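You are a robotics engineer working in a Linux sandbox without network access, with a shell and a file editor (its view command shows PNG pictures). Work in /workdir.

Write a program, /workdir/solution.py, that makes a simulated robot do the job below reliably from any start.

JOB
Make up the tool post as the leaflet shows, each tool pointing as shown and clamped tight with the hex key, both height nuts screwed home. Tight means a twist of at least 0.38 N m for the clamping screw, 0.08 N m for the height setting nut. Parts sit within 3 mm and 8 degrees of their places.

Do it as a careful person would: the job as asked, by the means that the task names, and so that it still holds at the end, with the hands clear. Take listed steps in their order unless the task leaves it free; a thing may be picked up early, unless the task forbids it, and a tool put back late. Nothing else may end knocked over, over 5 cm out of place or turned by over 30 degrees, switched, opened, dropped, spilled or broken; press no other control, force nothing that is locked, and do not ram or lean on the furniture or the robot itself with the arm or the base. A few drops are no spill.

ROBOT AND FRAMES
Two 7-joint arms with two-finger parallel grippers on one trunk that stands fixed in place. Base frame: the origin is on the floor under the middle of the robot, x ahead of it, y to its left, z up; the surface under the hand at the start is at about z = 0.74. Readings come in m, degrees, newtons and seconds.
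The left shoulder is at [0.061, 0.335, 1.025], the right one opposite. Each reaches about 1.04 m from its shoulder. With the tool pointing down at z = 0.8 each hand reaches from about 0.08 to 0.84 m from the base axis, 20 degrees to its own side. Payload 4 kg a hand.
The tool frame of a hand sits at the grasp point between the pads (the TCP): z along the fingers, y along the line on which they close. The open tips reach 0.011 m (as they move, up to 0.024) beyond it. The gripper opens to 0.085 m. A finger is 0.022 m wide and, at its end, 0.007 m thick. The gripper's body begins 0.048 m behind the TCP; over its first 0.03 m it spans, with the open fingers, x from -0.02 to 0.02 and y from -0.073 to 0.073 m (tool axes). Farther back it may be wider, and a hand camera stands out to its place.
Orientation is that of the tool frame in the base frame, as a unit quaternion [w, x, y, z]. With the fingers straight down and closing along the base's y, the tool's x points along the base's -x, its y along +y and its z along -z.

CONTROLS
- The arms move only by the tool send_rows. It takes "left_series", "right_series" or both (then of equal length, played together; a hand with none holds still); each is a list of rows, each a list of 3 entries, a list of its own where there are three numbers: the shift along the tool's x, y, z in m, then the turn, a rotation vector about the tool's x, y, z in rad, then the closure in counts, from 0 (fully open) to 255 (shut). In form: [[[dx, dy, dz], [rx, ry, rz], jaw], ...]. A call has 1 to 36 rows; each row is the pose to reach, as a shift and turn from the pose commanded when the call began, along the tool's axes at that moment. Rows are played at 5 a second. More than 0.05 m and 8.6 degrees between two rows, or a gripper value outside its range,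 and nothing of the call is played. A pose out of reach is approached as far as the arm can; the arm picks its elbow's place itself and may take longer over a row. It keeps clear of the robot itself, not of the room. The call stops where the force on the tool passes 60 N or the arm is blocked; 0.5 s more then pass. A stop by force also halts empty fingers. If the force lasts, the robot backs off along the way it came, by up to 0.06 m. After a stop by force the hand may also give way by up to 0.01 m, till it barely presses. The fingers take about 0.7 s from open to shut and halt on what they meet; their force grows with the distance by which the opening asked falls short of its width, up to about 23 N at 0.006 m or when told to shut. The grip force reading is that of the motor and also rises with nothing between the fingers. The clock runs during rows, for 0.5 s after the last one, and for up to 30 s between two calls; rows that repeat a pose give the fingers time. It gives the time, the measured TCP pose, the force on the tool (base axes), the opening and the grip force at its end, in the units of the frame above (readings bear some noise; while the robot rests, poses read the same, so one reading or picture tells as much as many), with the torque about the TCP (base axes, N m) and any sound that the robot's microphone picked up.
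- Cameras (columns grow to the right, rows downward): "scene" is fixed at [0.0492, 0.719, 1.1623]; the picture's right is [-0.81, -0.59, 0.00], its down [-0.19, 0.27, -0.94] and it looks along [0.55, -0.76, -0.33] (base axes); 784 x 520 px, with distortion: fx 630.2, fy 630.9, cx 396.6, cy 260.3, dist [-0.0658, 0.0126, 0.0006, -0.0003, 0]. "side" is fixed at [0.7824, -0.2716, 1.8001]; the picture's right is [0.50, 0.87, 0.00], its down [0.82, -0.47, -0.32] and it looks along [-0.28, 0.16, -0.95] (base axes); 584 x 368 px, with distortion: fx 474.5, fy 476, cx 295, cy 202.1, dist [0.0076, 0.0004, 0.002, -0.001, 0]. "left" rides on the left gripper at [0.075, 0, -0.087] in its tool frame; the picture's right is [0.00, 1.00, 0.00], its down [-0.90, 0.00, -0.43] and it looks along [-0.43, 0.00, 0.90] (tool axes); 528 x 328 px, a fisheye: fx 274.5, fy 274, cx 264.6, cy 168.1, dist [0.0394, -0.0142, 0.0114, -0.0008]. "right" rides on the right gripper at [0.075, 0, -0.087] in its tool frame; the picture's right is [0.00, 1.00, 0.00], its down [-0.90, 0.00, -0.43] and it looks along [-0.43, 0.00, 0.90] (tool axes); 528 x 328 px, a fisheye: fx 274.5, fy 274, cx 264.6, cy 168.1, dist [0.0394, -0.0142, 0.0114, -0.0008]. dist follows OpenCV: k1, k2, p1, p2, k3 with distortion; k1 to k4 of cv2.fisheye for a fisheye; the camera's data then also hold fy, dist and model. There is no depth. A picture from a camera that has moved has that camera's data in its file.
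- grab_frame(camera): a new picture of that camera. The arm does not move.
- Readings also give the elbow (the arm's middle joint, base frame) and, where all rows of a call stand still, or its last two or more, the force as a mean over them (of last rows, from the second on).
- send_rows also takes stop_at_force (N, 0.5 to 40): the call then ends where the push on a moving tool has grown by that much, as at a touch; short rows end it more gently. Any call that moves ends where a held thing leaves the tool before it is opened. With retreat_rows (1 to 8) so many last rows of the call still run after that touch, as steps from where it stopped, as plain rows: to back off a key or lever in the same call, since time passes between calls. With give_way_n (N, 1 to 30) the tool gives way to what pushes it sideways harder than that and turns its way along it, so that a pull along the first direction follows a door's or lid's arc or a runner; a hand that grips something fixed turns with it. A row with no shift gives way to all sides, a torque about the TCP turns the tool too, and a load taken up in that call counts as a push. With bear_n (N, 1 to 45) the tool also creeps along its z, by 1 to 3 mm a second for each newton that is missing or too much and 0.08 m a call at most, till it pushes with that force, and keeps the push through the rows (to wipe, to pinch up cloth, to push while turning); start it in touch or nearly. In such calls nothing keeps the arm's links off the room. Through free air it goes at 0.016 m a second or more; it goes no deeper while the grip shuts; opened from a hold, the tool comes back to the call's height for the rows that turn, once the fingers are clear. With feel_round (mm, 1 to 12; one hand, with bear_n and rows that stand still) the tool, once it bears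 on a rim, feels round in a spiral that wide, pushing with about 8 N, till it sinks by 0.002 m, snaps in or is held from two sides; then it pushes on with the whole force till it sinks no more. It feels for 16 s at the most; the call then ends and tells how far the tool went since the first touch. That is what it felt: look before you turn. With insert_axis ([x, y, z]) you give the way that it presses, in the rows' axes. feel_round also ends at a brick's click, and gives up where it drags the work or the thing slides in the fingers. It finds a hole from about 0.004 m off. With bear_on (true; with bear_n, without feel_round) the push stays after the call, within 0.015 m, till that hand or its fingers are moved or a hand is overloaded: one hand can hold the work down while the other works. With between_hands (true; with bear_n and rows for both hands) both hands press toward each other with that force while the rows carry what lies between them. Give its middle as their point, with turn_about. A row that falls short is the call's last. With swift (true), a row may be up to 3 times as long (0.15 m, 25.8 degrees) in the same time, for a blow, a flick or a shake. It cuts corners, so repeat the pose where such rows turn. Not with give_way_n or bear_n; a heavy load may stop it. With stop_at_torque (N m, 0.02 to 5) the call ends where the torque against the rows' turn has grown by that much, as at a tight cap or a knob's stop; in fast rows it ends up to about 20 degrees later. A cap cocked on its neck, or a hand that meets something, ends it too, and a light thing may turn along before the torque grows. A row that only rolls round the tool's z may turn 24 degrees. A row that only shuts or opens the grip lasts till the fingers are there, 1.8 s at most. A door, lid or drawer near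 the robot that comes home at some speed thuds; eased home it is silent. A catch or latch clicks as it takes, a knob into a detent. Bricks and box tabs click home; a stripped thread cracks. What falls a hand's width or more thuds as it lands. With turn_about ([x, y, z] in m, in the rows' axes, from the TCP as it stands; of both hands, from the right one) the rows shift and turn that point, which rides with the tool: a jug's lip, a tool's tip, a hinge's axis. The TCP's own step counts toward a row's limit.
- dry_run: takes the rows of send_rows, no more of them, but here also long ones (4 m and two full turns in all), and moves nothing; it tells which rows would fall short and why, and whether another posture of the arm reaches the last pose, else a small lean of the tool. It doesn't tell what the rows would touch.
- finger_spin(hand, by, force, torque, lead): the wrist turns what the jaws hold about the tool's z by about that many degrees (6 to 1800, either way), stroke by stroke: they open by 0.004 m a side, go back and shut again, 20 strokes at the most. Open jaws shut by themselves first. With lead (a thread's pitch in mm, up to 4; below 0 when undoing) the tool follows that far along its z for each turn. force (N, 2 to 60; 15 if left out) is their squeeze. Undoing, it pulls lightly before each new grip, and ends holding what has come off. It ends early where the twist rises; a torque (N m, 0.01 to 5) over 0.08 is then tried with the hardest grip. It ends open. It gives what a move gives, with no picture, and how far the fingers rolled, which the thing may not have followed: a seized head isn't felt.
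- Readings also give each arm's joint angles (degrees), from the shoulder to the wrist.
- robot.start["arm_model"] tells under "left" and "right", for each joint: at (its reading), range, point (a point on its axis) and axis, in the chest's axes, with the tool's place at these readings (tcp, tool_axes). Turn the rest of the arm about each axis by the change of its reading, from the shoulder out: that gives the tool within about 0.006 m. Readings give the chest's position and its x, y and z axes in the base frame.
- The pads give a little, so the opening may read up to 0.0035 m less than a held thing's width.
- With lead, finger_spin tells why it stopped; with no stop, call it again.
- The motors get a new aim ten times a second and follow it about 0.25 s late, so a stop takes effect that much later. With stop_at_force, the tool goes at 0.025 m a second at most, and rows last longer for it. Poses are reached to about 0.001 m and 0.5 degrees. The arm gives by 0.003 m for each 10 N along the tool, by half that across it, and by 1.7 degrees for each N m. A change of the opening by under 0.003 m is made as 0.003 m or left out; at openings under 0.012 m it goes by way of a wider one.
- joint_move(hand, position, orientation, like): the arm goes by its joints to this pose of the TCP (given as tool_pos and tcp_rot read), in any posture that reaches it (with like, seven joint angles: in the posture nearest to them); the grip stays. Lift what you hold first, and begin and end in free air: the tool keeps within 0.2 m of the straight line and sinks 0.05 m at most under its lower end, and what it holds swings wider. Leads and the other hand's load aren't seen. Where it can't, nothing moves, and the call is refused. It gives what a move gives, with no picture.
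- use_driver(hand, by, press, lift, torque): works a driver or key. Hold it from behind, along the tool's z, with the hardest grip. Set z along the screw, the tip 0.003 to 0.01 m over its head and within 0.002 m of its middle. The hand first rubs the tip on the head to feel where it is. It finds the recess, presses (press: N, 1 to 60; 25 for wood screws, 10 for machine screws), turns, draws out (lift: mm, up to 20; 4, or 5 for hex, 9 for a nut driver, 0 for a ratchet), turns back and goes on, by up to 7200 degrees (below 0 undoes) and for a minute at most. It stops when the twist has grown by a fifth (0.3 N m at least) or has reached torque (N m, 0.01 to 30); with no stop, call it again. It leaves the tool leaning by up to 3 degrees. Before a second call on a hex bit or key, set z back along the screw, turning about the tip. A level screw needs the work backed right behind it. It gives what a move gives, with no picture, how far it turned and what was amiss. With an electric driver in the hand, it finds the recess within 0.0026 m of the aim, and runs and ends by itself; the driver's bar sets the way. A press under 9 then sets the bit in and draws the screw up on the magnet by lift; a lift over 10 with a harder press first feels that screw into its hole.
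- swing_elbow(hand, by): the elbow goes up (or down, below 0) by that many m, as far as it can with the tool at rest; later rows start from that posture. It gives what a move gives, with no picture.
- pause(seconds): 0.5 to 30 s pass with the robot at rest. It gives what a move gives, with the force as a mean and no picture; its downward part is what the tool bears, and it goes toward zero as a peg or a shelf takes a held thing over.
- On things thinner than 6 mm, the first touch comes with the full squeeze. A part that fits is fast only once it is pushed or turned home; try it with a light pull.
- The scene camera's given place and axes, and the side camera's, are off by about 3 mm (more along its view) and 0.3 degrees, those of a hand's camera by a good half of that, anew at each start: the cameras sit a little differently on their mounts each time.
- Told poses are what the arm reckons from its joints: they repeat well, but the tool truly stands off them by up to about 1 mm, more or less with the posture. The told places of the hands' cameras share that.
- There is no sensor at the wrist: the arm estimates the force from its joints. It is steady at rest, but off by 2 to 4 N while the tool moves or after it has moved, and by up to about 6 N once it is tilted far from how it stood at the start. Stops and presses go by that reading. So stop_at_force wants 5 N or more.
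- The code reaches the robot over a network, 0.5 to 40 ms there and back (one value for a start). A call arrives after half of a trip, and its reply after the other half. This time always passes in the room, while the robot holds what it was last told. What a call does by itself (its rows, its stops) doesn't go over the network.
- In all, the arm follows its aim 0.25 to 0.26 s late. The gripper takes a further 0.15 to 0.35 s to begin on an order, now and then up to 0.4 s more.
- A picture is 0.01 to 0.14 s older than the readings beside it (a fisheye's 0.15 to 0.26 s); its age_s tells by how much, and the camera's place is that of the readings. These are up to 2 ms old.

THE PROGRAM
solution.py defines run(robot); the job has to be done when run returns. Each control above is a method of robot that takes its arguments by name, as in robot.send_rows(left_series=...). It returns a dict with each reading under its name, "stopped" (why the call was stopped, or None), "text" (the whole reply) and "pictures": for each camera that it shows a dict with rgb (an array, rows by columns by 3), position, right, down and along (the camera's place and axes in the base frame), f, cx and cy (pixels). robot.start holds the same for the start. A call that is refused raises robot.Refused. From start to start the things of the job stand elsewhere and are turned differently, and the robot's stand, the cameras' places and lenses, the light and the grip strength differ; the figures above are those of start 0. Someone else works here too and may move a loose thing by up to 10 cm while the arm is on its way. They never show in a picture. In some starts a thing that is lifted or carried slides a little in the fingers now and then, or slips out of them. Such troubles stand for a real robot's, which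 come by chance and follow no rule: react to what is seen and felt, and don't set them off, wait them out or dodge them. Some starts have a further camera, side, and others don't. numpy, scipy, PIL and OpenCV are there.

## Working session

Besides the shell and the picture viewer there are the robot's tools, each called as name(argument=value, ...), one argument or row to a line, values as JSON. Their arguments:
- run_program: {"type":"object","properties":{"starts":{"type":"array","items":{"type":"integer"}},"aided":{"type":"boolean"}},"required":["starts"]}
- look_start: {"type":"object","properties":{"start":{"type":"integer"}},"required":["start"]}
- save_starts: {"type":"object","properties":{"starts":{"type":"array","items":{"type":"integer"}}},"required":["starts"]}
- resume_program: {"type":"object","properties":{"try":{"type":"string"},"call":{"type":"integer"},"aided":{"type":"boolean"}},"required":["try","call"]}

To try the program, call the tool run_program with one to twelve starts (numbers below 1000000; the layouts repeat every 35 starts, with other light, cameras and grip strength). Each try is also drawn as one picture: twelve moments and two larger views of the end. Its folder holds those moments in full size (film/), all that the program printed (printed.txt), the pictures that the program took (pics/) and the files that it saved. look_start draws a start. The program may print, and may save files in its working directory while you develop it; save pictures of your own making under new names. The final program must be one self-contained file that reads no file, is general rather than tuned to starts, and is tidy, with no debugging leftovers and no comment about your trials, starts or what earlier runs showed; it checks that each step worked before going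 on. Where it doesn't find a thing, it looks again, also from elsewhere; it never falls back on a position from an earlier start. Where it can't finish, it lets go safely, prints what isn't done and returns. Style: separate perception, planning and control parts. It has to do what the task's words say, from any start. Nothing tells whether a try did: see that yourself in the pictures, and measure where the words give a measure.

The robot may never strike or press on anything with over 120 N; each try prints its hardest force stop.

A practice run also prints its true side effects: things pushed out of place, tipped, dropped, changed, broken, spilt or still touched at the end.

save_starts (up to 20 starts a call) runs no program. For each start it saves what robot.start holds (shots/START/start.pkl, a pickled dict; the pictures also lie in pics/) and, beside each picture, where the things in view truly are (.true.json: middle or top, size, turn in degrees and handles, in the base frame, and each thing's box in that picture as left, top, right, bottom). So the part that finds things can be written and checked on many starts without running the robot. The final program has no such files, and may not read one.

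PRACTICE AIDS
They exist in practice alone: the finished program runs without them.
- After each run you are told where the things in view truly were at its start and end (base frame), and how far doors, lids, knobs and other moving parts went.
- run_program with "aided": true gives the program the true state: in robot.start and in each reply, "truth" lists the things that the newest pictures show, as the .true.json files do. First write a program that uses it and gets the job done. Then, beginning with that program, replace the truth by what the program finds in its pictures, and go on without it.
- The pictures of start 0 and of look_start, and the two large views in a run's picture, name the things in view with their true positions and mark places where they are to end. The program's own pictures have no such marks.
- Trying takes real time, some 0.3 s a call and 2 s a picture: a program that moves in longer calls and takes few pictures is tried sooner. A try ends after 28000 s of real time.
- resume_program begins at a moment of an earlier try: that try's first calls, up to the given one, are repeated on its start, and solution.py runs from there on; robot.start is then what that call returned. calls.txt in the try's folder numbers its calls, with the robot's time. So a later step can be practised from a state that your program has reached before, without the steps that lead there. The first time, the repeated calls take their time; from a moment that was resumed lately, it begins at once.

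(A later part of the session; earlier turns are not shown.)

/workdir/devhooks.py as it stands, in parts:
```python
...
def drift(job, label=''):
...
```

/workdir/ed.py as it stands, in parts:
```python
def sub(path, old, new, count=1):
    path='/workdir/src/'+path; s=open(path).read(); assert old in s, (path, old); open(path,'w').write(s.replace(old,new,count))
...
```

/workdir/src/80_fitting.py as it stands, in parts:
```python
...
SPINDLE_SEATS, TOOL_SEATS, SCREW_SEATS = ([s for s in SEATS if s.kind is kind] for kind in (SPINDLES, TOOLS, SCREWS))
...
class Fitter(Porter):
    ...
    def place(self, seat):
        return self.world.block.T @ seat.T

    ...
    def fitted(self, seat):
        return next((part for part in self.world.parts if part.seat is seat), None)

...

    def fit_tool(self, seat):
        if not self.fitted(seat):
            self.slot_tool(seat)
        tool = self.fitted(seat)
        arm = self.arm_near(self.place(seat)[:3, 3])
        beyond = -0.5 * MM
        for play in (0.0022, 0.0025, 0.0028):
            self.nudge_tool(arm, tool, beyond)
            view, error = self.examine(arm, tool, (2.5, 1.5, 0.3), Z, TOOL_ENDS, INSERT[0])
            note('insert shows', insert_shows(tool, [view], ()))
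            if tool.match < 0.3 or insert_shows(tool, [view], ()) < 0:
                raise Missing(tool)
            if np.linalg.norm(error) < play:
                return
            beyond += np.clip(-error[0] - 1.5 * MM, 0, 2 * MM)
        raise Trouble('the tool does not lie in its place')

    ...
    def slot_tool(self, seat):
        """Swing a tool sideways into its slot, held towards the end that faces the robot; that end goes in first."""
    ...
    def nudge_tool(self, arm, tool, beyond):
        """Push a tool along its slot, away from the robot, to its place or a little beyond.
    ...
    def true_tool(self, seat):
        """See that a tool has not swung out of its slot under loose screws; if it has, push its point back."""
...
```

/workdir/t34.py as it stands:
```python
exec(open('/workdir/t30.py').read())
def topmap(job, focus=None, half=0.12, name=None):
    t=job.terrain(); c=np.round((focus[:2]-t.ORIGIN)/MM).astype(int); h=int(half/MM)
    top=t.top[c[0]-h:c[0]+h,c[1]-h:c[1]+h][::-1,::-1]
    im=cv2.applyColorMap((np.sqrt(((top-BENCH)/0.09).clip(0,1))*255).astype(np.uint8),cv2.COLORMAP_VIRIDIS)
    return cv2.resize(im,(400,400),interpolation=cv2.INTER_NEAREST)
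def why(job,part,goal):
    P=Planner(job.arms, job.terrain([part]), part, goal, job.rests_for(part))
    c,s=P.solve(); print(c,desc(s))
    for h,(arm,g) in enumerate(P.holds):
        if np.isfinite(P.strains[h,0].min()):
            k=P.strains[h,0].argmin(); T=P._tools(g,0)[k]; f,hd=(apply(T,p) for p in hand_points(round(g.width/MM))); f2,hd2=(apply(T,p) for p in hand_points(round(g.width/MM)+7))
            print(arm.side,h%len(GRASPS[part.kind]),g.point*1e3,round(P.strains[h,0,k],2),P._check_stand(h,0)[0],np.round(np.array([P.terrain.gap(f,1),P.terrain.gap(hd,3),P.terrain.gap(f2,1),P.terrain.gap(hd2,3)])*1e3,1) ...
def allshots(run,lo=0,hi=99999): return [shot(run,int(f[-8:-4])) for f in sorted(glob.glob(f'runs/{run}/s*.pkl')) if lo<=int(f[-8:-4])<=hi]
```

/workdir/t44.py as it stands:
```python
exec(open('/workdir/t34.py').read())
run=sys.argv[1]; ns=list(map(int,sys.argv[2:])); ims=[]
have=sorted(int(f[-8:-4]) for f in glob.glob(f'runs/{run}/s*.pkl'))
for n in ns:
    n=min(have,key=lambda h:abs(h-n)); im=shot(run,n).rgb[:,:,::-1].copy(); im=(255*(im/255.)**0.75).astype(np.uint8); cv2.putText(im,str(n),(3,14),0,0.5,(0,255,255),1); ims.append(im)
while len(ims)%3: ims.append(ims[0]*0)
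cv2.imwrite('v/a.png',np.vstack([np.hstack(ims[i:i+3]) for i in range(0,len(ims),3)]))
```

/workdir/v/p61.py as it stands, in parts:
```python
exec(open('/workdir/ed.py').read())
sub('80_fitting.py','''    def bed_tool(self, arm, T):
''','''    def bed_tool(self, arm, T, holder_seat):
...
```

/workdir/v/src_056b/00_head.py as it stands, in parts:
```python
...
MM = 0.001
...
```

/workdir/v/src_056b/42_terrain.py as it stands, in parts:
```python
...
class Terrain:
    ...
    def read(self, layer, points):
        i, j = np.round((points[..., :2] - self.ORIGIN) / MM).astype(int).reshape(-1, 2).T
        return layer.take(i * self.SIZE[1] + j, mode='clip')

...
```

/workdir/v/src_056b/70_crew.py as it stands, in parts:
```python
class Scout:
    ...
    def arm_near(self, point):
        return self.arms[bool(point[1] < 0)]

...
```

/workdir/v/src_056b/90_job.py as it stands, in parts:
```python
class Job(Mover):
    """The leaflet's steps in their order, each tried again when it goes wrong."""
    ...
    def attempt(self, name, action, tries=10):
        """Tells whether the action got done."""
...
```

```bash
cd /workdir; cat > v/p62.py <<'E'
exec(open('/workdir/ed.py').read())
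sub('80_fitting.py','''    def fit_tool(self, seat):
        if not self.fitted(seat):
            self.slot_tool(seat)
        tool = self.fitted(seat)
        arm = self.arm_near(self.place(seat)[:3, 3])
        beyond = -0.5 * MM
        for play in (0.0022, 0.0025, 0.0028):
            self.nudge_tool(arm, tool, beyond)
''','''    def fit_tool(self, seat):
        """A tool can only be pushed on, so the first push stops short and the next makes up what is seen to lack."""
        if not self.fitted(seat):
            self.slot_tool(seat)
        tool = self.fitted(seat)
        arm = self.arm_near(self.place(seat)[:3, 3])
        beyond = -1.5 * MM
        for play in (0.0014, 0.0022, 0.0025, 0.0028):
            aim = self.place(seat)
            self.nudge_tool(arm, tool, beyond)
''')
sub('80_fitting.py','''            beyond += np.clip(-error[0] - 1.5 * MM, 0, 2 * MM)
''','''            beyond += np.clip(-error[0] - 0.7 * MM, 0, 2 * MM) + (aim - self.place(seat))[0, 3]
''')
E
python3 v/p62.py; cat > v/toolexp.py <<'E'
Job.attempt.__defaults__ = (5,)
def run(robot):
    job = Job(robot)
    steps = dict(job.steps())
    for name in ('find the things', 'draw the block within reach', 'fit the left holder', 'fit the right holder', 'fit the left tool', 'fit the right tool'):
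        if not job.attempt(name, steps[name]): return
    for s in TOOL_SEATS:
        job.attempt('true', lambda: job.true_tool(s))
    drift(job)
E
./build.sh dev v/toolexp.py; grep -n "def fit_tool" -A24 src/80_fitting.py
```

```text
3606 solution.py
195:    def fit_tool(self, seat):
196-        """A tool can only be pushed on, so the first push stops short and the next makes up what is seen to lack."""
197-        if not self.fitted(seat):
198-            self.slot_tool(seat)
199-        tool = self.fitted(seat)
200-        arm = self.arm_near(self.place(seat)[:3, 3])
201-        beyond = -1.5 * MM
202-        for play in (0.0014, 0.0022, 0.0025, 0.0028):
203-            aim = self.place(seat)
204-            self.nudge_tool(arm, tool, beyond)
205-            view, error = self.examine(arm, tool, (2.5, 1.5, 0.3), Z, TOOL_ENDS, INSERT[0])
206-            note('insert shows', insert_shows(tool, [view], ()))
207-            if tool.match < 0.3 or insert_shows(tool, [view], ()) < 0:
208-                raise Missing(tool)
209-            if np.linalg.norm(error) < play:
210-                return
211-            beyond += np.clip(-error[0] - 0.7 * MM, 0, 2 * MM) + (aim - self.place(seat))[0, 3]
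212-        raise Trouble('the tool does not lie in its place')
213-
214-    def bed_tool(self, arm, T, holder_seat):
215-        """Press the held tool on its holder's top, which lays it level in the fingers and tells how high it hangs."""
216-        along = arm.grasp.point[0] * X
217-        bed = pose(np.array([-30, np.sign(T[1, 3]) * 71, HOLDER_TOP]) * MM, T[:3, :3]) @ pose(-along)
218-        self.go(arm, self.world.block.T @ shifted(bed, 0.035 * Z) @ arm.grasp.T)
219-        view = arm.look()
```

run_program(
  starts=[105,126,3,9,12,30],
  aided=true,
)

```text
start 105: the program ran to its end; ended at 482 s after 328 calls; force stops 0; side effects: none; picture: runs/060_start105/film.png
truly, at the start (base frame, m): locking plunger middle [0.632, -0.467, 0.748], turned -72.0 degrees; cam spindle middle [0.452, -0.312, 0.762], turned 132.0 degrees; spare tool holder middle [0.464, -0.202, 0.773], turned 150.0 degrees; spare turning tool middle [0.689, -0.305, 0.755], turned 101.0 degrees; locking plunger middle [0.728, 0.095, 0.748], turned -130.0 degrees; cam spindle middle [0.58, 0.175, 0.773], turned -90.0 degrees; spare tool holder middle [0.521, 0.354, 0.768], turned 85.0 degrees; spare turning tool middle [0.676, 0.309, 0.755], turned 155.0 degrees; clamping screw middle [0.582, -0.258, 0.765], turned -89.0 degrees; clamping screw middle [0.595, -0.309, 0.754], turned 133.0 degrees; height setting nut middle [0.485, -0.386, 0.755], turned 1.0 degrees; clamping screw middle [0.58, 0.23, 0.765], turned -90.0 degrees; clamping screw middle [0.612, 0.281, 0.754], turned -158.0 degrees; height setting nut middle [0.645, 0.1, 0.755], turned 53.0 degrees; second holder board middle [0.605, 0.225, 0.759], turned -90.0 degrees; first holder board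 middle [0.607, -0.253, 0.759], turned -89.0 degrees
truly, at the end (base frame, m): locking plunger middle [0.632, -0.467, 0.748], turned -72.0 degrees; cam spindle middle [0.452, -0.312, 0.762], turned 132.0 degrees; spare tool holder middle [0.655, -0.079, 0.798], turned -90.0 degrees; spare turning tool middle [0.647, -0.087, 0.786], turned -89.0 degrees; locking plunger middle [0.728, 0.095, 0.748], turned -130.0 degrees; cam spindle middle [0.58, 0.175, 0.773], turned -90.0 degrees; spare tool holder middle [0.655, 0.04, 0.798], turned 90.0 degrees; spare turning tool middle [0.664, 0.047, 0.786], turned 89.0 degrees; clamping screw middle [0.582, -0.258, 0.765], turned -89.0 degrees; clamping screw middle [0.595, -0.309, 0.754], turned 133.0 degrees; height setting nut middle [0.485, -0.386, 0.755], turned 1.0 degrees; clamping screw middle [0.58, 0.23, 0.765], turned -90.0 degrees; clamping screw middle [0.612, 0.281, 0.754], turned -158.0 degrees; height setting nut middle [0.645, 0.1, 0.755], turned 53.0 degrees; tool post block middle [0.655, -0.02, 0.781], turned -90.0 degrees; large hex key middle [0.482, -0.057, 0.759], turned -95.0 degrees
88 fit the left holder: a holder is not where it should be
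124 fit the left holder: a holder is not where it should be

start 126: the program ran to its end; ended at 461 s after 298 calls; force stops 0; side effects: post base was pushed out of place; post rest was pushed out of place; picture: runs/060_start126/film.png
truly, at the start (base frame, m): locking plunger middle [0.579, -0.176, 0.752], turned 153.0 degrees; cam spindle middle [0.581, -0.23, 0.762], turned -17.0 degrees; spare tool holder middle [0.701, -0.054, 0.768], turned 95.0 degrees; spare turning tool middle [0.727, -0.26, 0.754], turned -178.0 degrees; locking plunger middle [0.517, 0.293, 0.748], turned 167.0 degrees; cam spindle middle [0.68, 0.275, 0.773], turned -90.0 degrees; spare tool holder middle [0.619, 0.333, 0.777], turned -170.0 degrees; spare turning tool middle [0.78, 0.23, 0.754], turned 140.0 degrees; clamping screw middle [0.68, -0.17, 0.765], turned -90.0 degrees; clamping screw middle [0.652, -0.274, 0.745], turned -161.0 degrees; height setting nut middle [0.773, -0.145, 0.764], turned 170.0 degrees; clamping screw middle [0.68, 0.33, 0.765], turned -90.0 degrees; clamping screw middle [0.666, 0.43, 0.745], turned 101.0 degrees; height setting nut middle [0.696, 0.489, 0.755], turned 180.0 degrees; large hex key middle [0.585, 0.124, 0.759], turned -79.0 degrees; hex key rest middle [0.585, 0.124, 0.748], turned -79.0 degrees
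truly, at the end (base frame, m): locking plunger middle [0.579, -0.176, 0.752], turned 153.0 degrees; cam spindle middle [0.581, -0.23, 0.762], turned -17.0 degrees; spare tool holder middle [0.655, 0.019, 0.798], turned -89.0 degrees; spare turning tool middle [0.649, 0.012, 0.786], turned -89.0 degrees; locking plunger middle [0.517, 0.293, 0.748], turned 167.0 degrees; cam spindle middle [0.68, 0.275, 0.773], turned -90.0 degrees; spare tool holder middle [0.654, 0.138, 0.798], turned 91.0 degrees; spare turning tool middle [0.662, 0.147, 0.786], turned 93.0 degrees; clamping screw middle [0.68, -0.17, 0.765], turned -90.0 degrees; clamping screw middle [0.652, -0.274, 0.745], turned -161.0 degrees; height setting nut middle [0.773, -0.145, 0.764], turned 170.0 degrees; clamping screw middle [0.68, 0.33, 0.765], turned -90.0 degrees; clamping screw middle [0.666, 0.43, 0.745], turned 101.0 degrees; height setting nut middle [0.696, 0.489, 0.755], turned 180.0 degrees; tool post block middle [0.655, 0.079, 0.781], turned -89.0 degrees; large hex key middle [0.532, 0.114, 0.759], turned -78.0 degrees

start 3: the program ran to its end; ended at 486 s after 318 calls; force stops 0; side effects: none; picture: runs/060_start3/film.png
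truly, at the start (base frame, m): locking plunger middle [0.532, -0.022, 0.748], turned 33.0 degrees; cam spindle middle [0.597, 0.202, 0.762], turned -5.0 degrees; spare tool holder middle [0.431, -0.235, 0.768], turned -130.0 degrees; spare turning tool middle [0.65, -0.148, 0.755], turned -170.0 degrees; locking plunger middle [0.54, 0.033, 0.748], turned -126.0 degrees; cam spindle middle [0.622, 0.359, 0.771], turned -169.0 degrees; spare tool holder middle [0.675, 0.247, 0.777], turned 101.0 degrees; spare turning tool middle [0.531, 0.438, 0.746], turned 75.0 degrees; clamping screw middle [0.6, -0.125, 0.754], turned -28.0 degrees; clamping screw middle [0.563, -0.208, 0.754], turned -24.0 degrees; height setting nut middle [0.757, -0.283, 0.755], turned 79.0 degrees; clamping screw middle [0.58, 0.33, 0.765], turned -90.0 degrees; clamping screw middle [0.632, 0.439, 0.745], turned -101.0 degrees; height setting nut middle [0.428, 0.338, 0.755], turned -60.0 degrees; first holder board middle [0.606, -0.162, 0.759], turned -91.0 degrees; second holder board middle [0.605, 0.325, 0.759], turned -90.0 degrees
truly, at the end (base frame, m): locking plunger middle [0.532, -0.022, 0.748], turned 33.0 degrees; cam spindle middle [0.597, 0.202, 0.762], turned -5.0 degrees; spare tool holder middle [0.655, 0.02, 0.798], turned -90.0 degrees; spare turning tool middle [0.648, 0.013, 0.786], turned -89.0 degrees; locking plunger middle [0.54, 0.033, 0.748], turned -126.0 degrees; cam spindle middle [0.622, 0.359, 0.771], turned -169.0 degrees; spare tool holder middle [0.655, 0.139, 0.798], turned 90.0 degrees; spare turning tool middle [0.663, 0.146, 0.786], turned 89.0 degrees; clamping screw middle [0.6, -0.125, 0.754], turned -28.0 degrees; clamping screw middle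 [0.563, -0.208, 0.754], turned -24.0 degrees; height setting nut middle [0.757, -0.283, 0.755], turned 79.0 degrees; clamping screw middle [0.58, 0.33, 0.765], turned -90.0 degrees; clamping screw middle [0.632, 0.439, 0.745], turned -101.0 degrees; height setting nut middle [0.428, 0.338, 0.755], turned -60.0 degrees; tool post block middle [0.655, 0.08, 0.781], turned -90.0 degrees; large hex key middle [0.457, 0.06, 0.759], turned -79.0 degrees
117 fit the right holder: a holder is not where it should be

start 9: the program ran to its end; ended at 872 s after 599 calls; force stops 0; side effects: none; picture: runs/060_start9/film.png
truly, at the start (base frame, m): locking plunger middle [0.677, -0.306, 0.757], turned 55.0 degrees; cam spindle middle [0.479, -0.262, 0.762], turned -8.0 degrees; spare tool holder middle [0.787, -0.492, 0.768], turned 52.0 degrees; spare turning tool middle [0.615, -0.25, 0.752], turned -167.0 degrees; locking plunger middle [0.574, 0.011, 0.75], turned -60.0 degrees; cam spindle middle [0.645, 0.109, 0.771], turned 15.0 degrees; spare tool holder middle [0.6, 0.273, 0.768], turned 26.0 degrees; spare turning tool middle [0.77, 0.222, 0.754], turned -33.0 degrees; clamping screw middle [0.683, -0.41, 0.754], turned -11.0 degrees; clamping screw middle [0.63, -0.42, 0.765], turned -90.0 degrees; height setting nut middle [0.75, -0.257, 0.755], turned -41.0 degrees; clamping screw middle [0.671, 0.071, 0.754], turned -120.0 degrees; clamping screw middle [0.612, 0.18, 0.754], turned -65.0 degrees; height setting nut middle [0.739, 0.106, 0.764], turned 135.0 degrees; second holder board middle [0.656, 0.12, 0.759], turned -87.0 degrees; large hex key middle [0.513, -0.16, 0.759], turned -110.0 degrees
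truly, at the end (base frame, m): locking plunger middle [0.677, -0.306, 0.757], turned 55.0 degrees; cam spindle middle [0.479, -0.262, 0.762], turned -8.0 degrees; spare tool holder middle [0.671, -0.179, 0.798], turned -90.0 degrees; spare turning tool middle [0.613, -0.525, 0.746], turned 90.0 degrees; locking plunger middle [0.574, 0.011, 0.75], turned -60.0 degrees; cam spindle middle [0.645, 0.109, 0.771], turned 15.0 degrees; spare tool holder middle [0.671, -0.06, 0.798], turned 90.0 degrees; spare turning tool middle [0.678, -0.049, 0.786], turned 94.0 degrees; clamping screw middle [0.683, -0.41, 0.754], turned -11.0 degrees; clamping screw middle [0.63, -0.42, 0.765], turned -90.0 degrees; height setting nut middle [0.75, -0.257, 0.755], turned -41.0 degrees; clamping screw middle [0.671, 0.071, 0.754], turned -120.0 degrees; clamping screw middle [0.612, 0.18, 0.754], turned -65.0 degrees; height setting nut middle [0.739, 0.106, 0.764], turned 135.0 degrees; tool post block middle [0.671, -0.12, 0.781], turned -90.0 degrees; second holder board middle [0.656, 0.12, 0.759], turned -87.0 degrees
256 fit the left tool: a tool is not where it should be
289 fit the left tool: a tool is not where it should be
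393 fit the left tool: a tool is not where it should be
496 fit the left tool: a tool is not where it should be
599 fit the left tool: a tool is not where it should be

start 12: the program ran to its end; ended at 424 s after 277 calls; force stops 0; side effects: none; picture: runs/060_start12/film.png
truly, at the start (base frame, m): locking plunger middle [0.526, -0.358, 0.748], turned 89.0 degrees; cam spindle middle [0.654, -0.287, 0.771], turned -29.0 degrees; spare tool holder middle [0.647, -0.163, 0.777], turned 20.0 degrees; spare turning tool middle [0.605, -0.325, 0.746], turned -90.0 degrees; locking plunger middle [0.442, 0.313, 0.748], turned 94.0 degrees; cam spindle middle [0.58, 0.225, 0.773], turned -90.0 degrees; spare tool holder middle [0.433, 0.226, 0.768], turned -17.0 degrees; spare turning tool middle [0.546, 0.148, 0.751], turned 10.0 degrees; clamping screw middle [0.58, -0.22, 0.765], turned -90.0 degrees; clamping screw middle [0.585, -0.283, 0.754], turned 123.0 degrees; height setting nut middle [0.868, -0.228, 0.755], turned 180.0 degrees; clamping screw middle [0.58, 0.28, 0.765], turned -90.0 degrees; clamping screw middle [0.614, 0.3, 0.754], turned -30.0 degrees; height setting nut middle [0.697, 0.335, 0.764], turned -154.0 degrees; first holder board middle [0.605, -0.215, 0.759], turned -90.0 degrees; large hex key middle [0.475, 0.009, 0.759], turned -85.0 degrees
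truly, at the end (base frame, m): locking plunger middle [0.526, -0.358, 0.748], turned 89.0 degrees; cam spindle middle [0.654, -0.287, 0.771], turned -29.0 degrees; spare tool holder middle [0.655, -0.03, 0.798], turned -90.0 degrees; spare turning tool middle [0.649, -0.037, 0.786], turned -89.0 degrees; locking plunger middle [0.442, 0.313, 0.748], turned 94.0 degrees; cam spindle middle [0.58, 0.225, 0.773], turned -90.0 degrees; spare tool holder middle [0.655, 0.09, 0.798], turned 90.0 degrees; spare turning tool middle [0.664, 0.098, 0.786], turned 92.0 degrees; clamping screw middle [0.58, -0.22, 0.765], turned -90.0 degrees; clamping screw middle [0.585, -0.283, 0.754], turned 123.0 degrees; height setting nut middle [0.868, -0.228, 0.755], turned 180.0 degrees; clamping screw middle [0.58, 0.28, 0.765], turned -90.0 degrees; clamping screw middle [0.614, 0.3, 0.754], turned -30.0 degrees; height setting nut middle [0.697, 0.335, 0.764], turned -154.0 degrees; tool post block middle [0.655, 0.03, 0.781], turned -90.0 degrees; large hex key middle [0.475, 0.009, 0.759], turned -85.0 degrees

start 30: the program ran to its end; ended at 430 s after 267 calls; force stops 0; side effects: none; picture: runs/060_start30/film.png
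truly, at the start (base frame, m): locking plunger middle [0.515, 0.028, 0.748], turned 69.0 degrees; cam spindle middle [0.475, -0.343, 0.771], turned -114.0 degrees; spare tool holder middle [0.64, -0.222, 0.777], turned -122.0 degrees; spare turning tool middle [0.61, -0.374, 0.746], turned 88.0 degrees; locking plunger middle [0.509, 0.355, 0.748], turned 69.0 degrees; cam spindle middle [0.53, 0.175, 0.773], turned -90.0 degrees; spare tool holder middle [0.431, 0.171, 0.776], turned 134.0 degrees; spare turning tool middle [0.694, 0.299, 0.746], turned -5.0 degrees; clamping screw middle [0.545, -0.268, 0.765], turned -89.0 degrees; clamping screw middle [0.546, -0.318, 0.765], turned -89.0 degrees; height setting nut middle [0.405, -0.179, 0.755], turned -42.0 degrees; clamping screw middle [0.565, 0.23, 0.754], turned -161.0 degrees; clamping screw middle [0.483, 0.321, 0.745], turned 88.0 degrees; height setting nut middle [0.583, 0.296, 0.764], turned -97.0 degrees; first holder board middle [0.57, -0.263, 0.759], turned -89.0 degrees; large hex key middle [0.412, -0.04, 0.759], turned -70.0 degrees
truly, at the end (base frame, m): locking plunger middle [0.515, 0.028, 0.748], turned 69.0 degrees; cam spindle middle [0.475, -0.343, 0.771], turned -114.0 degrees; spare tool holder middle [0.605, -0.08, 0.798], turned -90.0 degrees; spare turning tool middle [0.599, -0.087, 0.786], turned -89.0 degrees; locking plunger middle [0.509, 0.355, 0.748], turned 69.0 degrees; cam spindle middle [0.53, 0.175, 0.773], turned -90.0 degrees; spare tool holder middle [0.605, 0.04, 0.798], turned 90.0 degrees; spare turning tool middle [0.613, 0.047, 0.786], turned 89.0 degrees; clamping screw middle [0.545, -0.268, 0.765], turned -89.0 degrees; clamping screw middle [0.546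, -0.318, 0.765], turned -89.0 degrees; height setting nut middle [0.405, -0.179, 0.755], turned -42.0 degrees; clamping screw middle [0.565, 0.229, 0.754], turned -161.0 degrees; clamping screw middle [0.483, 0.321, 0.745], turned 88.0 degrees; height setting nut middle [0.583, 0.296, 0.764], turned -97.0 degrees; tool post block middle [0.605, -0.02, 0.781], turned -90.0 degrees; large hex key middle [0.412, -0.04, 0.759], turned -70.0 degrees
```

```bash
cd /workdir; for d in runs/060_*; do echo "## $d"; grep -E "stray|examine|swing|nudged|insert \[|felt|DRIFT.*tool|^fit|trued" $d/log.txt | sed 's/ yaw.*//' | cut -c1-130; done
```

```text
## runs/060_start105
fit the left holder: a holder is not where it should be
fit the left holder: a holder is not where it should be
   162 insert [-0.47 60.07 35.85] -0.45 
   167 stray? 0.6 0.6 [ 0.22  0.36 -0.76] TRUE [ 0.82 -0.03  2.23]
   194 insert [ -0.12 -60.28  36.09] -0.21 
   202 stray? 0.69 0.69 [-0.55 -0.17  0.86] TRUE [-1.    0.15  0.47]
   251 nudged [-0.51  0.33 -0.99] [-0.5 -0.1  0.6] 0.0 
   256 examine [-2.15  0.13  0.04] 0.54 TRUE [ 1.23 -0.41  1.71]
   261 nudged [ 0.44 -0.75  0.31] [ 0.8 -1.6  0.8] 0.0 
   266 examine [ 0.41 -0.26  0.02] 0.56 TRUE [ 0.88 -0.21  1.99]
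   267 DRIFT  right holder [0.3 0.9 0.2 0. ]; left tool [ 0.9 -0.3  0.6 -1. ]; left holder [-0.  -0.1  0.3  0. ]
   303 nudged [-0.65  0.34  0.17] [0.7 1.7 2.4] 4.8 
   307 examine [-1.45 -0.99 -0.02] 0.7 TRUE [-0.03  0.46  1.76]
   311 nudged [-0.3  -0.73  0.57] [-0.6  1.2  1.5] 4.8 
   315 examine [-0.78 -1.64 -0.02] 0.73 TRUE [0.18 1.25 1.68]
   316 DRIFT  right tool [0.1 0.2 0.6 1. ]
   321 swing -0.77 0.55 0.55 TRUE [1.32 0.45 1.71]
   327 swing 1.4 0.68 0.68 TRUE [-0.57  0.9   1.65]
## runs/060_start12
   101 insert [ 0.07 59.54 76.29] 39.99 
   102 felt [ 0.37 61.44 58.19] 21.89 
   109 stray? 0.66 0.66 [-0.75  0.61  0.4 ] TRUE [0.43 1.36 0.81]
   137 insert [  0.87 -60.16  35.59] -0.71 
   142 stray? 0.71 0.71 [-0.25 -1.33 -0.9 ] TRUE [2.21 0.08 2.64]
   184 nudged [ 0.16 -0.52  0.28] [-2.4 -0.5  0.5] 0.0 
   189 examine [-1.72  2.93  0.07] 0.51 TRUE [ 0.88 -2.31  1.11]
   194 nudged [-0.35 -0.2  -0.03] [-1.6  0.9  0.2] 0.0 
   199 examine [-1.09  2.53  0.06] 0.49 TRUE [ 1.53 -2.47  1.13]
   204 nudged [ 0.94 -0.08 -0.23] [-0.9 -0.1 -0.3] 0.0 
   209 examine [0.2  1.87 0.01] 0.5 TRUE [ 0.95 -1.41  1.15]
   210 DRIFT  left tool [1.1 0.8 0.4 2. ]
   244 nudged [ 0.77 -0.34  0.96] [-1.5 -0.3  1.7] 5.0 
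   248 examine [-2.4  -1.08  0.01] 0.72 TRUE [2.01 1.43 1.35]
   252 nudged [ 0.27 -0.55 -0.34] [-1.6  1.6  0.2] 5.8 
   256 examine [-1.47 -1.82 -0.  ] 0.7 TRUE [1.25 2.21 1.35]
   260 nudged [ 0.9  -0.25  0.25] [ 0.4  1.4 -0.1] 4.3 
   264 examine [ 0.7  -1.47 -0.22] 0.7 TRUE [2.16 1.69 1.84]
   265 DRIFT  right tool [1.8 0.4 0.6 1. ]
   270 swing 2.52 0.71 0.71 TRUE [-0.17 -1.48  1.12]
   276 swing 2.08 0.67 0.67 TRUE [0.63 2.08 1.34]
## runs/060_start126
   127 insert [ 0.45 60.05 35.84] -0.46 
   132 stray? 0.64 0.64 [ 0.07  0.5  -0.49] TRUE [-0.57 -1.93  1.28]
   162 insert [ -0.12 -59.09  76.41] 40.11 
   163 felt [ -0.86 -60.47  32.99] -3.31 
   171 stray? 0.62 0.62 [-0.65 -0.68 -0.28] TRUE [-0.07 -1.07  1.02]
   212 nudged [ 0.55  0.11 -0.25] [ 0.8  0.2 -0.4] 0.0 
   217 examine [-0.84  2.68  0.04] 0.54 TRUE [-0.09 -3.33  0.98]
   222 nudged [-0.6  -0.01 -0.75] [0.  1.3 0.7] 0.0 
   227 examine [-0.88  2.25  0.02] 0.57 TRUE [ 0.03 -2.45  0.99]
   232 nudged [ 0.12  0.   -0.06] [ 1.1  0.6 -1.4] 0.0 
   237 examine [-1.2   2.11  0.03] 0.59 TRUE [ 0.25 -2.27  0.97]
   238 DRIFT  left tool [-0.3  0.7  0.5  2. ]
   275 nudged [ 0.21 -0.26  0.35] [1.5 0.9 0. ] 5.3 
   279 examine [-2.35 -0.38  0.01] 0.71 TRUE [-0.46 -0.58  0.99]
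   283 nudged [0.15 0.04 0.64] [ 2.4  0.7 -1.4] 4.2 
   287 examine [ 0.07 -0.39 -0.01] 0.7 TRUE [ 0.22 -0.42  1.07]
   288 DRIFT  right tool [1.2 0.3 0.5 0. ]
   292 swing 1.82 0.67 0.67 TRUE [ 0.17 -2.68  0.99]
   297 swing -0.25 0.72 0.72 TRUE [ 0.55 -0.59  1.01]
## runs/060_start3
   98 insert [ 0.16 60.15 35.65] -0.65 
   103 stray? 0.6 0.6 [ 0.01  0.5  -1.  ] TRUE [-0.19 -0.57  1.93]
fit the right holder: a holder is not where it should be
   162 insert [  0.35 -59.78  36.12] -0.18 
   168 stray? 0.69 0.69 [-0.2  -1.28 -1.62] TRUE [ 0.53 -0.86  2.78]
   252 nudged [ 0.36 -0.26  0.3 ] [-0.6  0.6  1.3] 0.0 
   257 examine [-1.17 -0.64  0.03] 0.63 TRUE [ 0.66 -1.47  1.1 ]
   258 DRIFT  left holder [ 0.1 -1.   0.3  0. ]; left tool [ 0.1 -1.3  0.5 -1. ]
   295 nudged [ 0.21  0.33 -0.12] [-1.7  1.6  1.9] 5.1 
   299 examine [-1.75 -1.69  0.05] 0.77 TRUE [0.2  0.28 1.04]
   303 nudged [ 0.67 -0.06  0.47] [-2.3  0.6  3.4] 4.4 
   307 examine [ 0.47 -1.18 -0.02] 0.75 TRUE [0.23 0.42 1.15]
   308 DRIFT  right tool [1.5 0.3 0.7 1. ]
   312 swing -1.82 0.63 0.63 TRUE [ 0.62 -1.69  1.09]
   317 swing 0.44 0.76 0.76 TRUE [0.19 1.11 1.24]
## runs/060_start30
   99 insert [-0.27 59.99 36.09] -0.21 
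   106 stray? 0.78 0.78 [ 0.15 -0.12  0.46] TRUE [-0.81  0.13 -0.02]
   135 insert [ -0.1  -60.15  36.  ] -0.3 
   140 stray? 0.63 0.63 [ 0.48 -0.29  0.47] TRUE [0.74 0.17 0.22]
   182 nudged [ 0.3  -0.85  0.58] [-3.3  1.  -0.7] 0.0 
   187 examine [-1.03  0.06  0.01] 0.61 TRUE [ 0.54 -0.44  0.63]
   188 DRIFT  left tool [-0.  -0.2  0.4 -1. ]
   250 nudged [ 0.94 -0.23  0.78] [-0.4 -1.2  0. ] 4.8 
   254 examine [ 0.77 -0.97 -0.01] 0.76 TRUE [1.56 0.63 0.9 ]
   255 DRIFT  right tool [2.  0.4 0.6 1. ]
   260 swing -0.75 0.68 0.68 TRUE [-0.71 -1.65  0.59]
   266 swing 2.08 0.66 0.66 TRUE [0.71 2.54 0.73]
   267 DRIFT  left holder [-0.6  0.1  0.1  0. ]; right holder [0.7 0.1 0.3 0. ]; right tool [2.7 0.4 0.6 1. ]
## runs/060_start9
   141 insert [ 0.25 60.44 36.69] 0.39 
   149 stray? 0.62 0.62 [ 0.05 -0.32 -0.64] TRUE [-0.27  0.17  1.26]
   177 insert [ -0.53 -60.52  35.56] -0.74 
   183 stray? 0.7 0.7 [ 0.15 -0.19 -0.55] TRUE [0.22 0.7  1.2 ]
   251 nudged [0.38 0.14 0.78] [-0.6 -0.3  0.2] 0.0 
   256 examine [ 2.4  -2.27  0.  ] 0.19 TRUE [-3.6   5.97  0.74]
fit the left tool: a tool is not where it should be
   257 DRIFT  left holder [-0.4  0.   0.2  0. ]; left tool [-1.5  3.7  0.5  4. ]
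   284 nudged [-0.04  0.55  1.38] [0.8 0.9 0.3] 0.0 
   289 examine [ 1.28 -1.59 -0.  ] 0.12 TRUE [-2.39  5.28  1.  ]
fit the left tool: a tool is not where it should be
   388 nudged [-0.33 -0.38  0.38] [-0.2 -0.1  0.8] 0.0 
   393 examine [ 2.64 -2.11  0.01] 0.21 TRUE [-3.75  6.19  0.74]
fit the left tool: a tool is not where it should be
   491 nudged [0.22 0.01 0.37] [-0.4 -0.1 -0.1] 0.0 
   496 examine [ 2.42  3.12 -0.01] 0.19 TRUE [-3.76  0.74  0.76]
fit the left tool: a tool is not where it should be
   594 nudged [ 0.09 -0.04 -0.03] [0.1 0.4 0.6] 0.0 
   599 examine [-0.06  0.29 -0.  ] 0.1 TRUE [-1.51  3.76  0.76]
fit the left tool: a tool is not where it should be
```

```bash
cd /workdir; awk '/== .* fit the left tool 0/,/== .* fit the left tool 1/' runs/060_start9/log.txt | cut -c1-190; grep -h " slot " runs/060_*/log.txt | cut -c1-150; python3 - <<'E'
import cv2,glob,numpy as np
fs=['060_start9/o0256_examine.jpg','060_start9/o0289_examine.jpg','060_start12/o0189_examine.jpg','060_start126/o0217_examine.jpg']
a=[cv2.imread('/workdir/runs/'+f) for f in fs]
cv2.imwrite('/workdir/v/b.png',np.hstack(a))
E
python3 t44.py 060_start9 236 256 289
```

```text
== 189 fit the left tool 0 t 316.6 wall 392 cpu 86
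   189 plan tool pick l g7 tilt9 | place l g7 tilt0
   198 inspect tool [-0.75 -0.04  1.71] 0.73 TRUE [-0.74 -2.35  0.  ] yaw -33.0 -124 tilt 9 9.8 
   198 plan tool pick l g1 tilt9 | put l g1 tilt0 @[ 0.51 -0.03  0.74] | pick r g5 tilt0 | place r g5 tilt0
   201 hover [0.19 0.21 0.14] 0.79 TRUE [-0.79 -2.61 -0.11] yaw -33.0 -123 tilt 9 9.7 
   203 took 12.1 11.8 28.0 1.37 
   205 gauge [ 0.13  0.98 -0.26] [-0.14 -0.66 -0.06] 0.67 TRUE [-1.24 -2.06 -1.05] yaw -33.0 -123 tilt 9 9.2 
   205 plan tool put l g1 tilt0 @[ 0.51 -0.03  0.74] | pick r g5 tilt0 | place r g5 tilt0
   209 gauge [-0.69 -0.13 -0.25] [0.54 0.04 0.21] 0.6 TRUE [ 2.4  -0.12 -1.2 ] yaw 30.0 -60 tilt 1 0.5 
   214 plan tool pick r g5 tilt0 | place r g5 tilt0
   224 inspect tool [0.14 1.44 0.04] 0.82 TRUE [ 2.41 -1.95 -0.52] yaw 31.0 -59 tilt 0 0.2 
   224 plan tool pick r g5 tilt0 | place r g5 tilt0
   228 hover [ 0.37 -0.21  0.08] 0.74 TRUE [ 2.23 -1.63 -0.55] yaw 31.0 -59 tilt 0 0.2 
   230 took 12.1 11.8 28.9 0.57 
   232 gauge [-0.52  0.52 -0.61] [ 0.03  0.89 -0.14] 0.8 TRUE [ 2.79 -1.58 -0.4 ] yaw 31.0 -59 tilt 0 0.9 
   232 plan tool place r g5 tilt0
   236 block [ 0.1 -0.7 -0. ] 0.63 
   236 gauge [ 0.21 -0.88  0.31] [-0.04 -0.46  0.6 ] 0.72 TRUE [-0.56 -0.47 -0.54] yaw 90.0 0 tilt 0 0.5 
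   239 bed 0.5 0.05 [-1.8 -0.8 11.5] 
   244 slot 0 0.41 [-28.33  66.99  40.43] 12.1 [0.5 0.6 0. ] 
   251 nudged [0.38 0.14 0.78] [-0.6 -0.3  0.2] 0.0 
   256 block [0.03 0.22 0.  ] 0.71 
   256 examine [ 2.4  -2.27  0.  ] 0.19 TRUE [-3.6   5.97  0.74] yaw 94.0 -1 tilt 0 0.4 
   256 insert shows -0.52 
fit the left tool: a tool is not where it should be
   257 DRIFT  left holder [-0.4  0.   0.2  0. ]; left tool [-1.5  3.7  0.5  4. ]
== 257 fit the left tool 1 t 413.4 wall 461 cpu 92
   245 slot 0 0.9 [-29.43  66.93  39.83] 12.0 [1.8 0.8 0.8] 
   296 slot 0 0.43 [-32.71 -66.87  39.75] 12.0 [ 0.  -0.6 -0.6] 
   178 slot 0 0.21 [-28.76  66.93  40.47] 11.9 [-1.3 -0.7 -0.6] 
   238 slot 0 0.55 [-33.16 -67.06  39.86] 11.9 [ 0.9 -2.3  0.4] 
   205 slot 0 0.41 [-28.52  66.95  40.1 ] 12.2 [-0.2  0.9  0.5] 
   267 slot 0 0.42 [-32.64 -67.3   40.18] 12.2 [-0.1 -1.8 -1.1] 
   245 slot 0 0.97 [-27.96  67.8   39.99] 12.0 [-0.3  2.4  0.1] 
   287 slot 0 1.22 [-31.96 -66.85  41.07] 12.0 [ 1.4  0.2 -0.2] 
   176 slot 0 1.01 [-27.91  67.69  40.07] 12.0 [-1.8  1.1 -2.2] 
   241 slot 0 1.04 [-32.45 -67.01  39.35] 12.0 [-0.5 -0.9 -0.2] 
   244 slot 0 0.41 [-28.33  66.99  40.43] 12.1 [0.5 0.6 0. ] 
```

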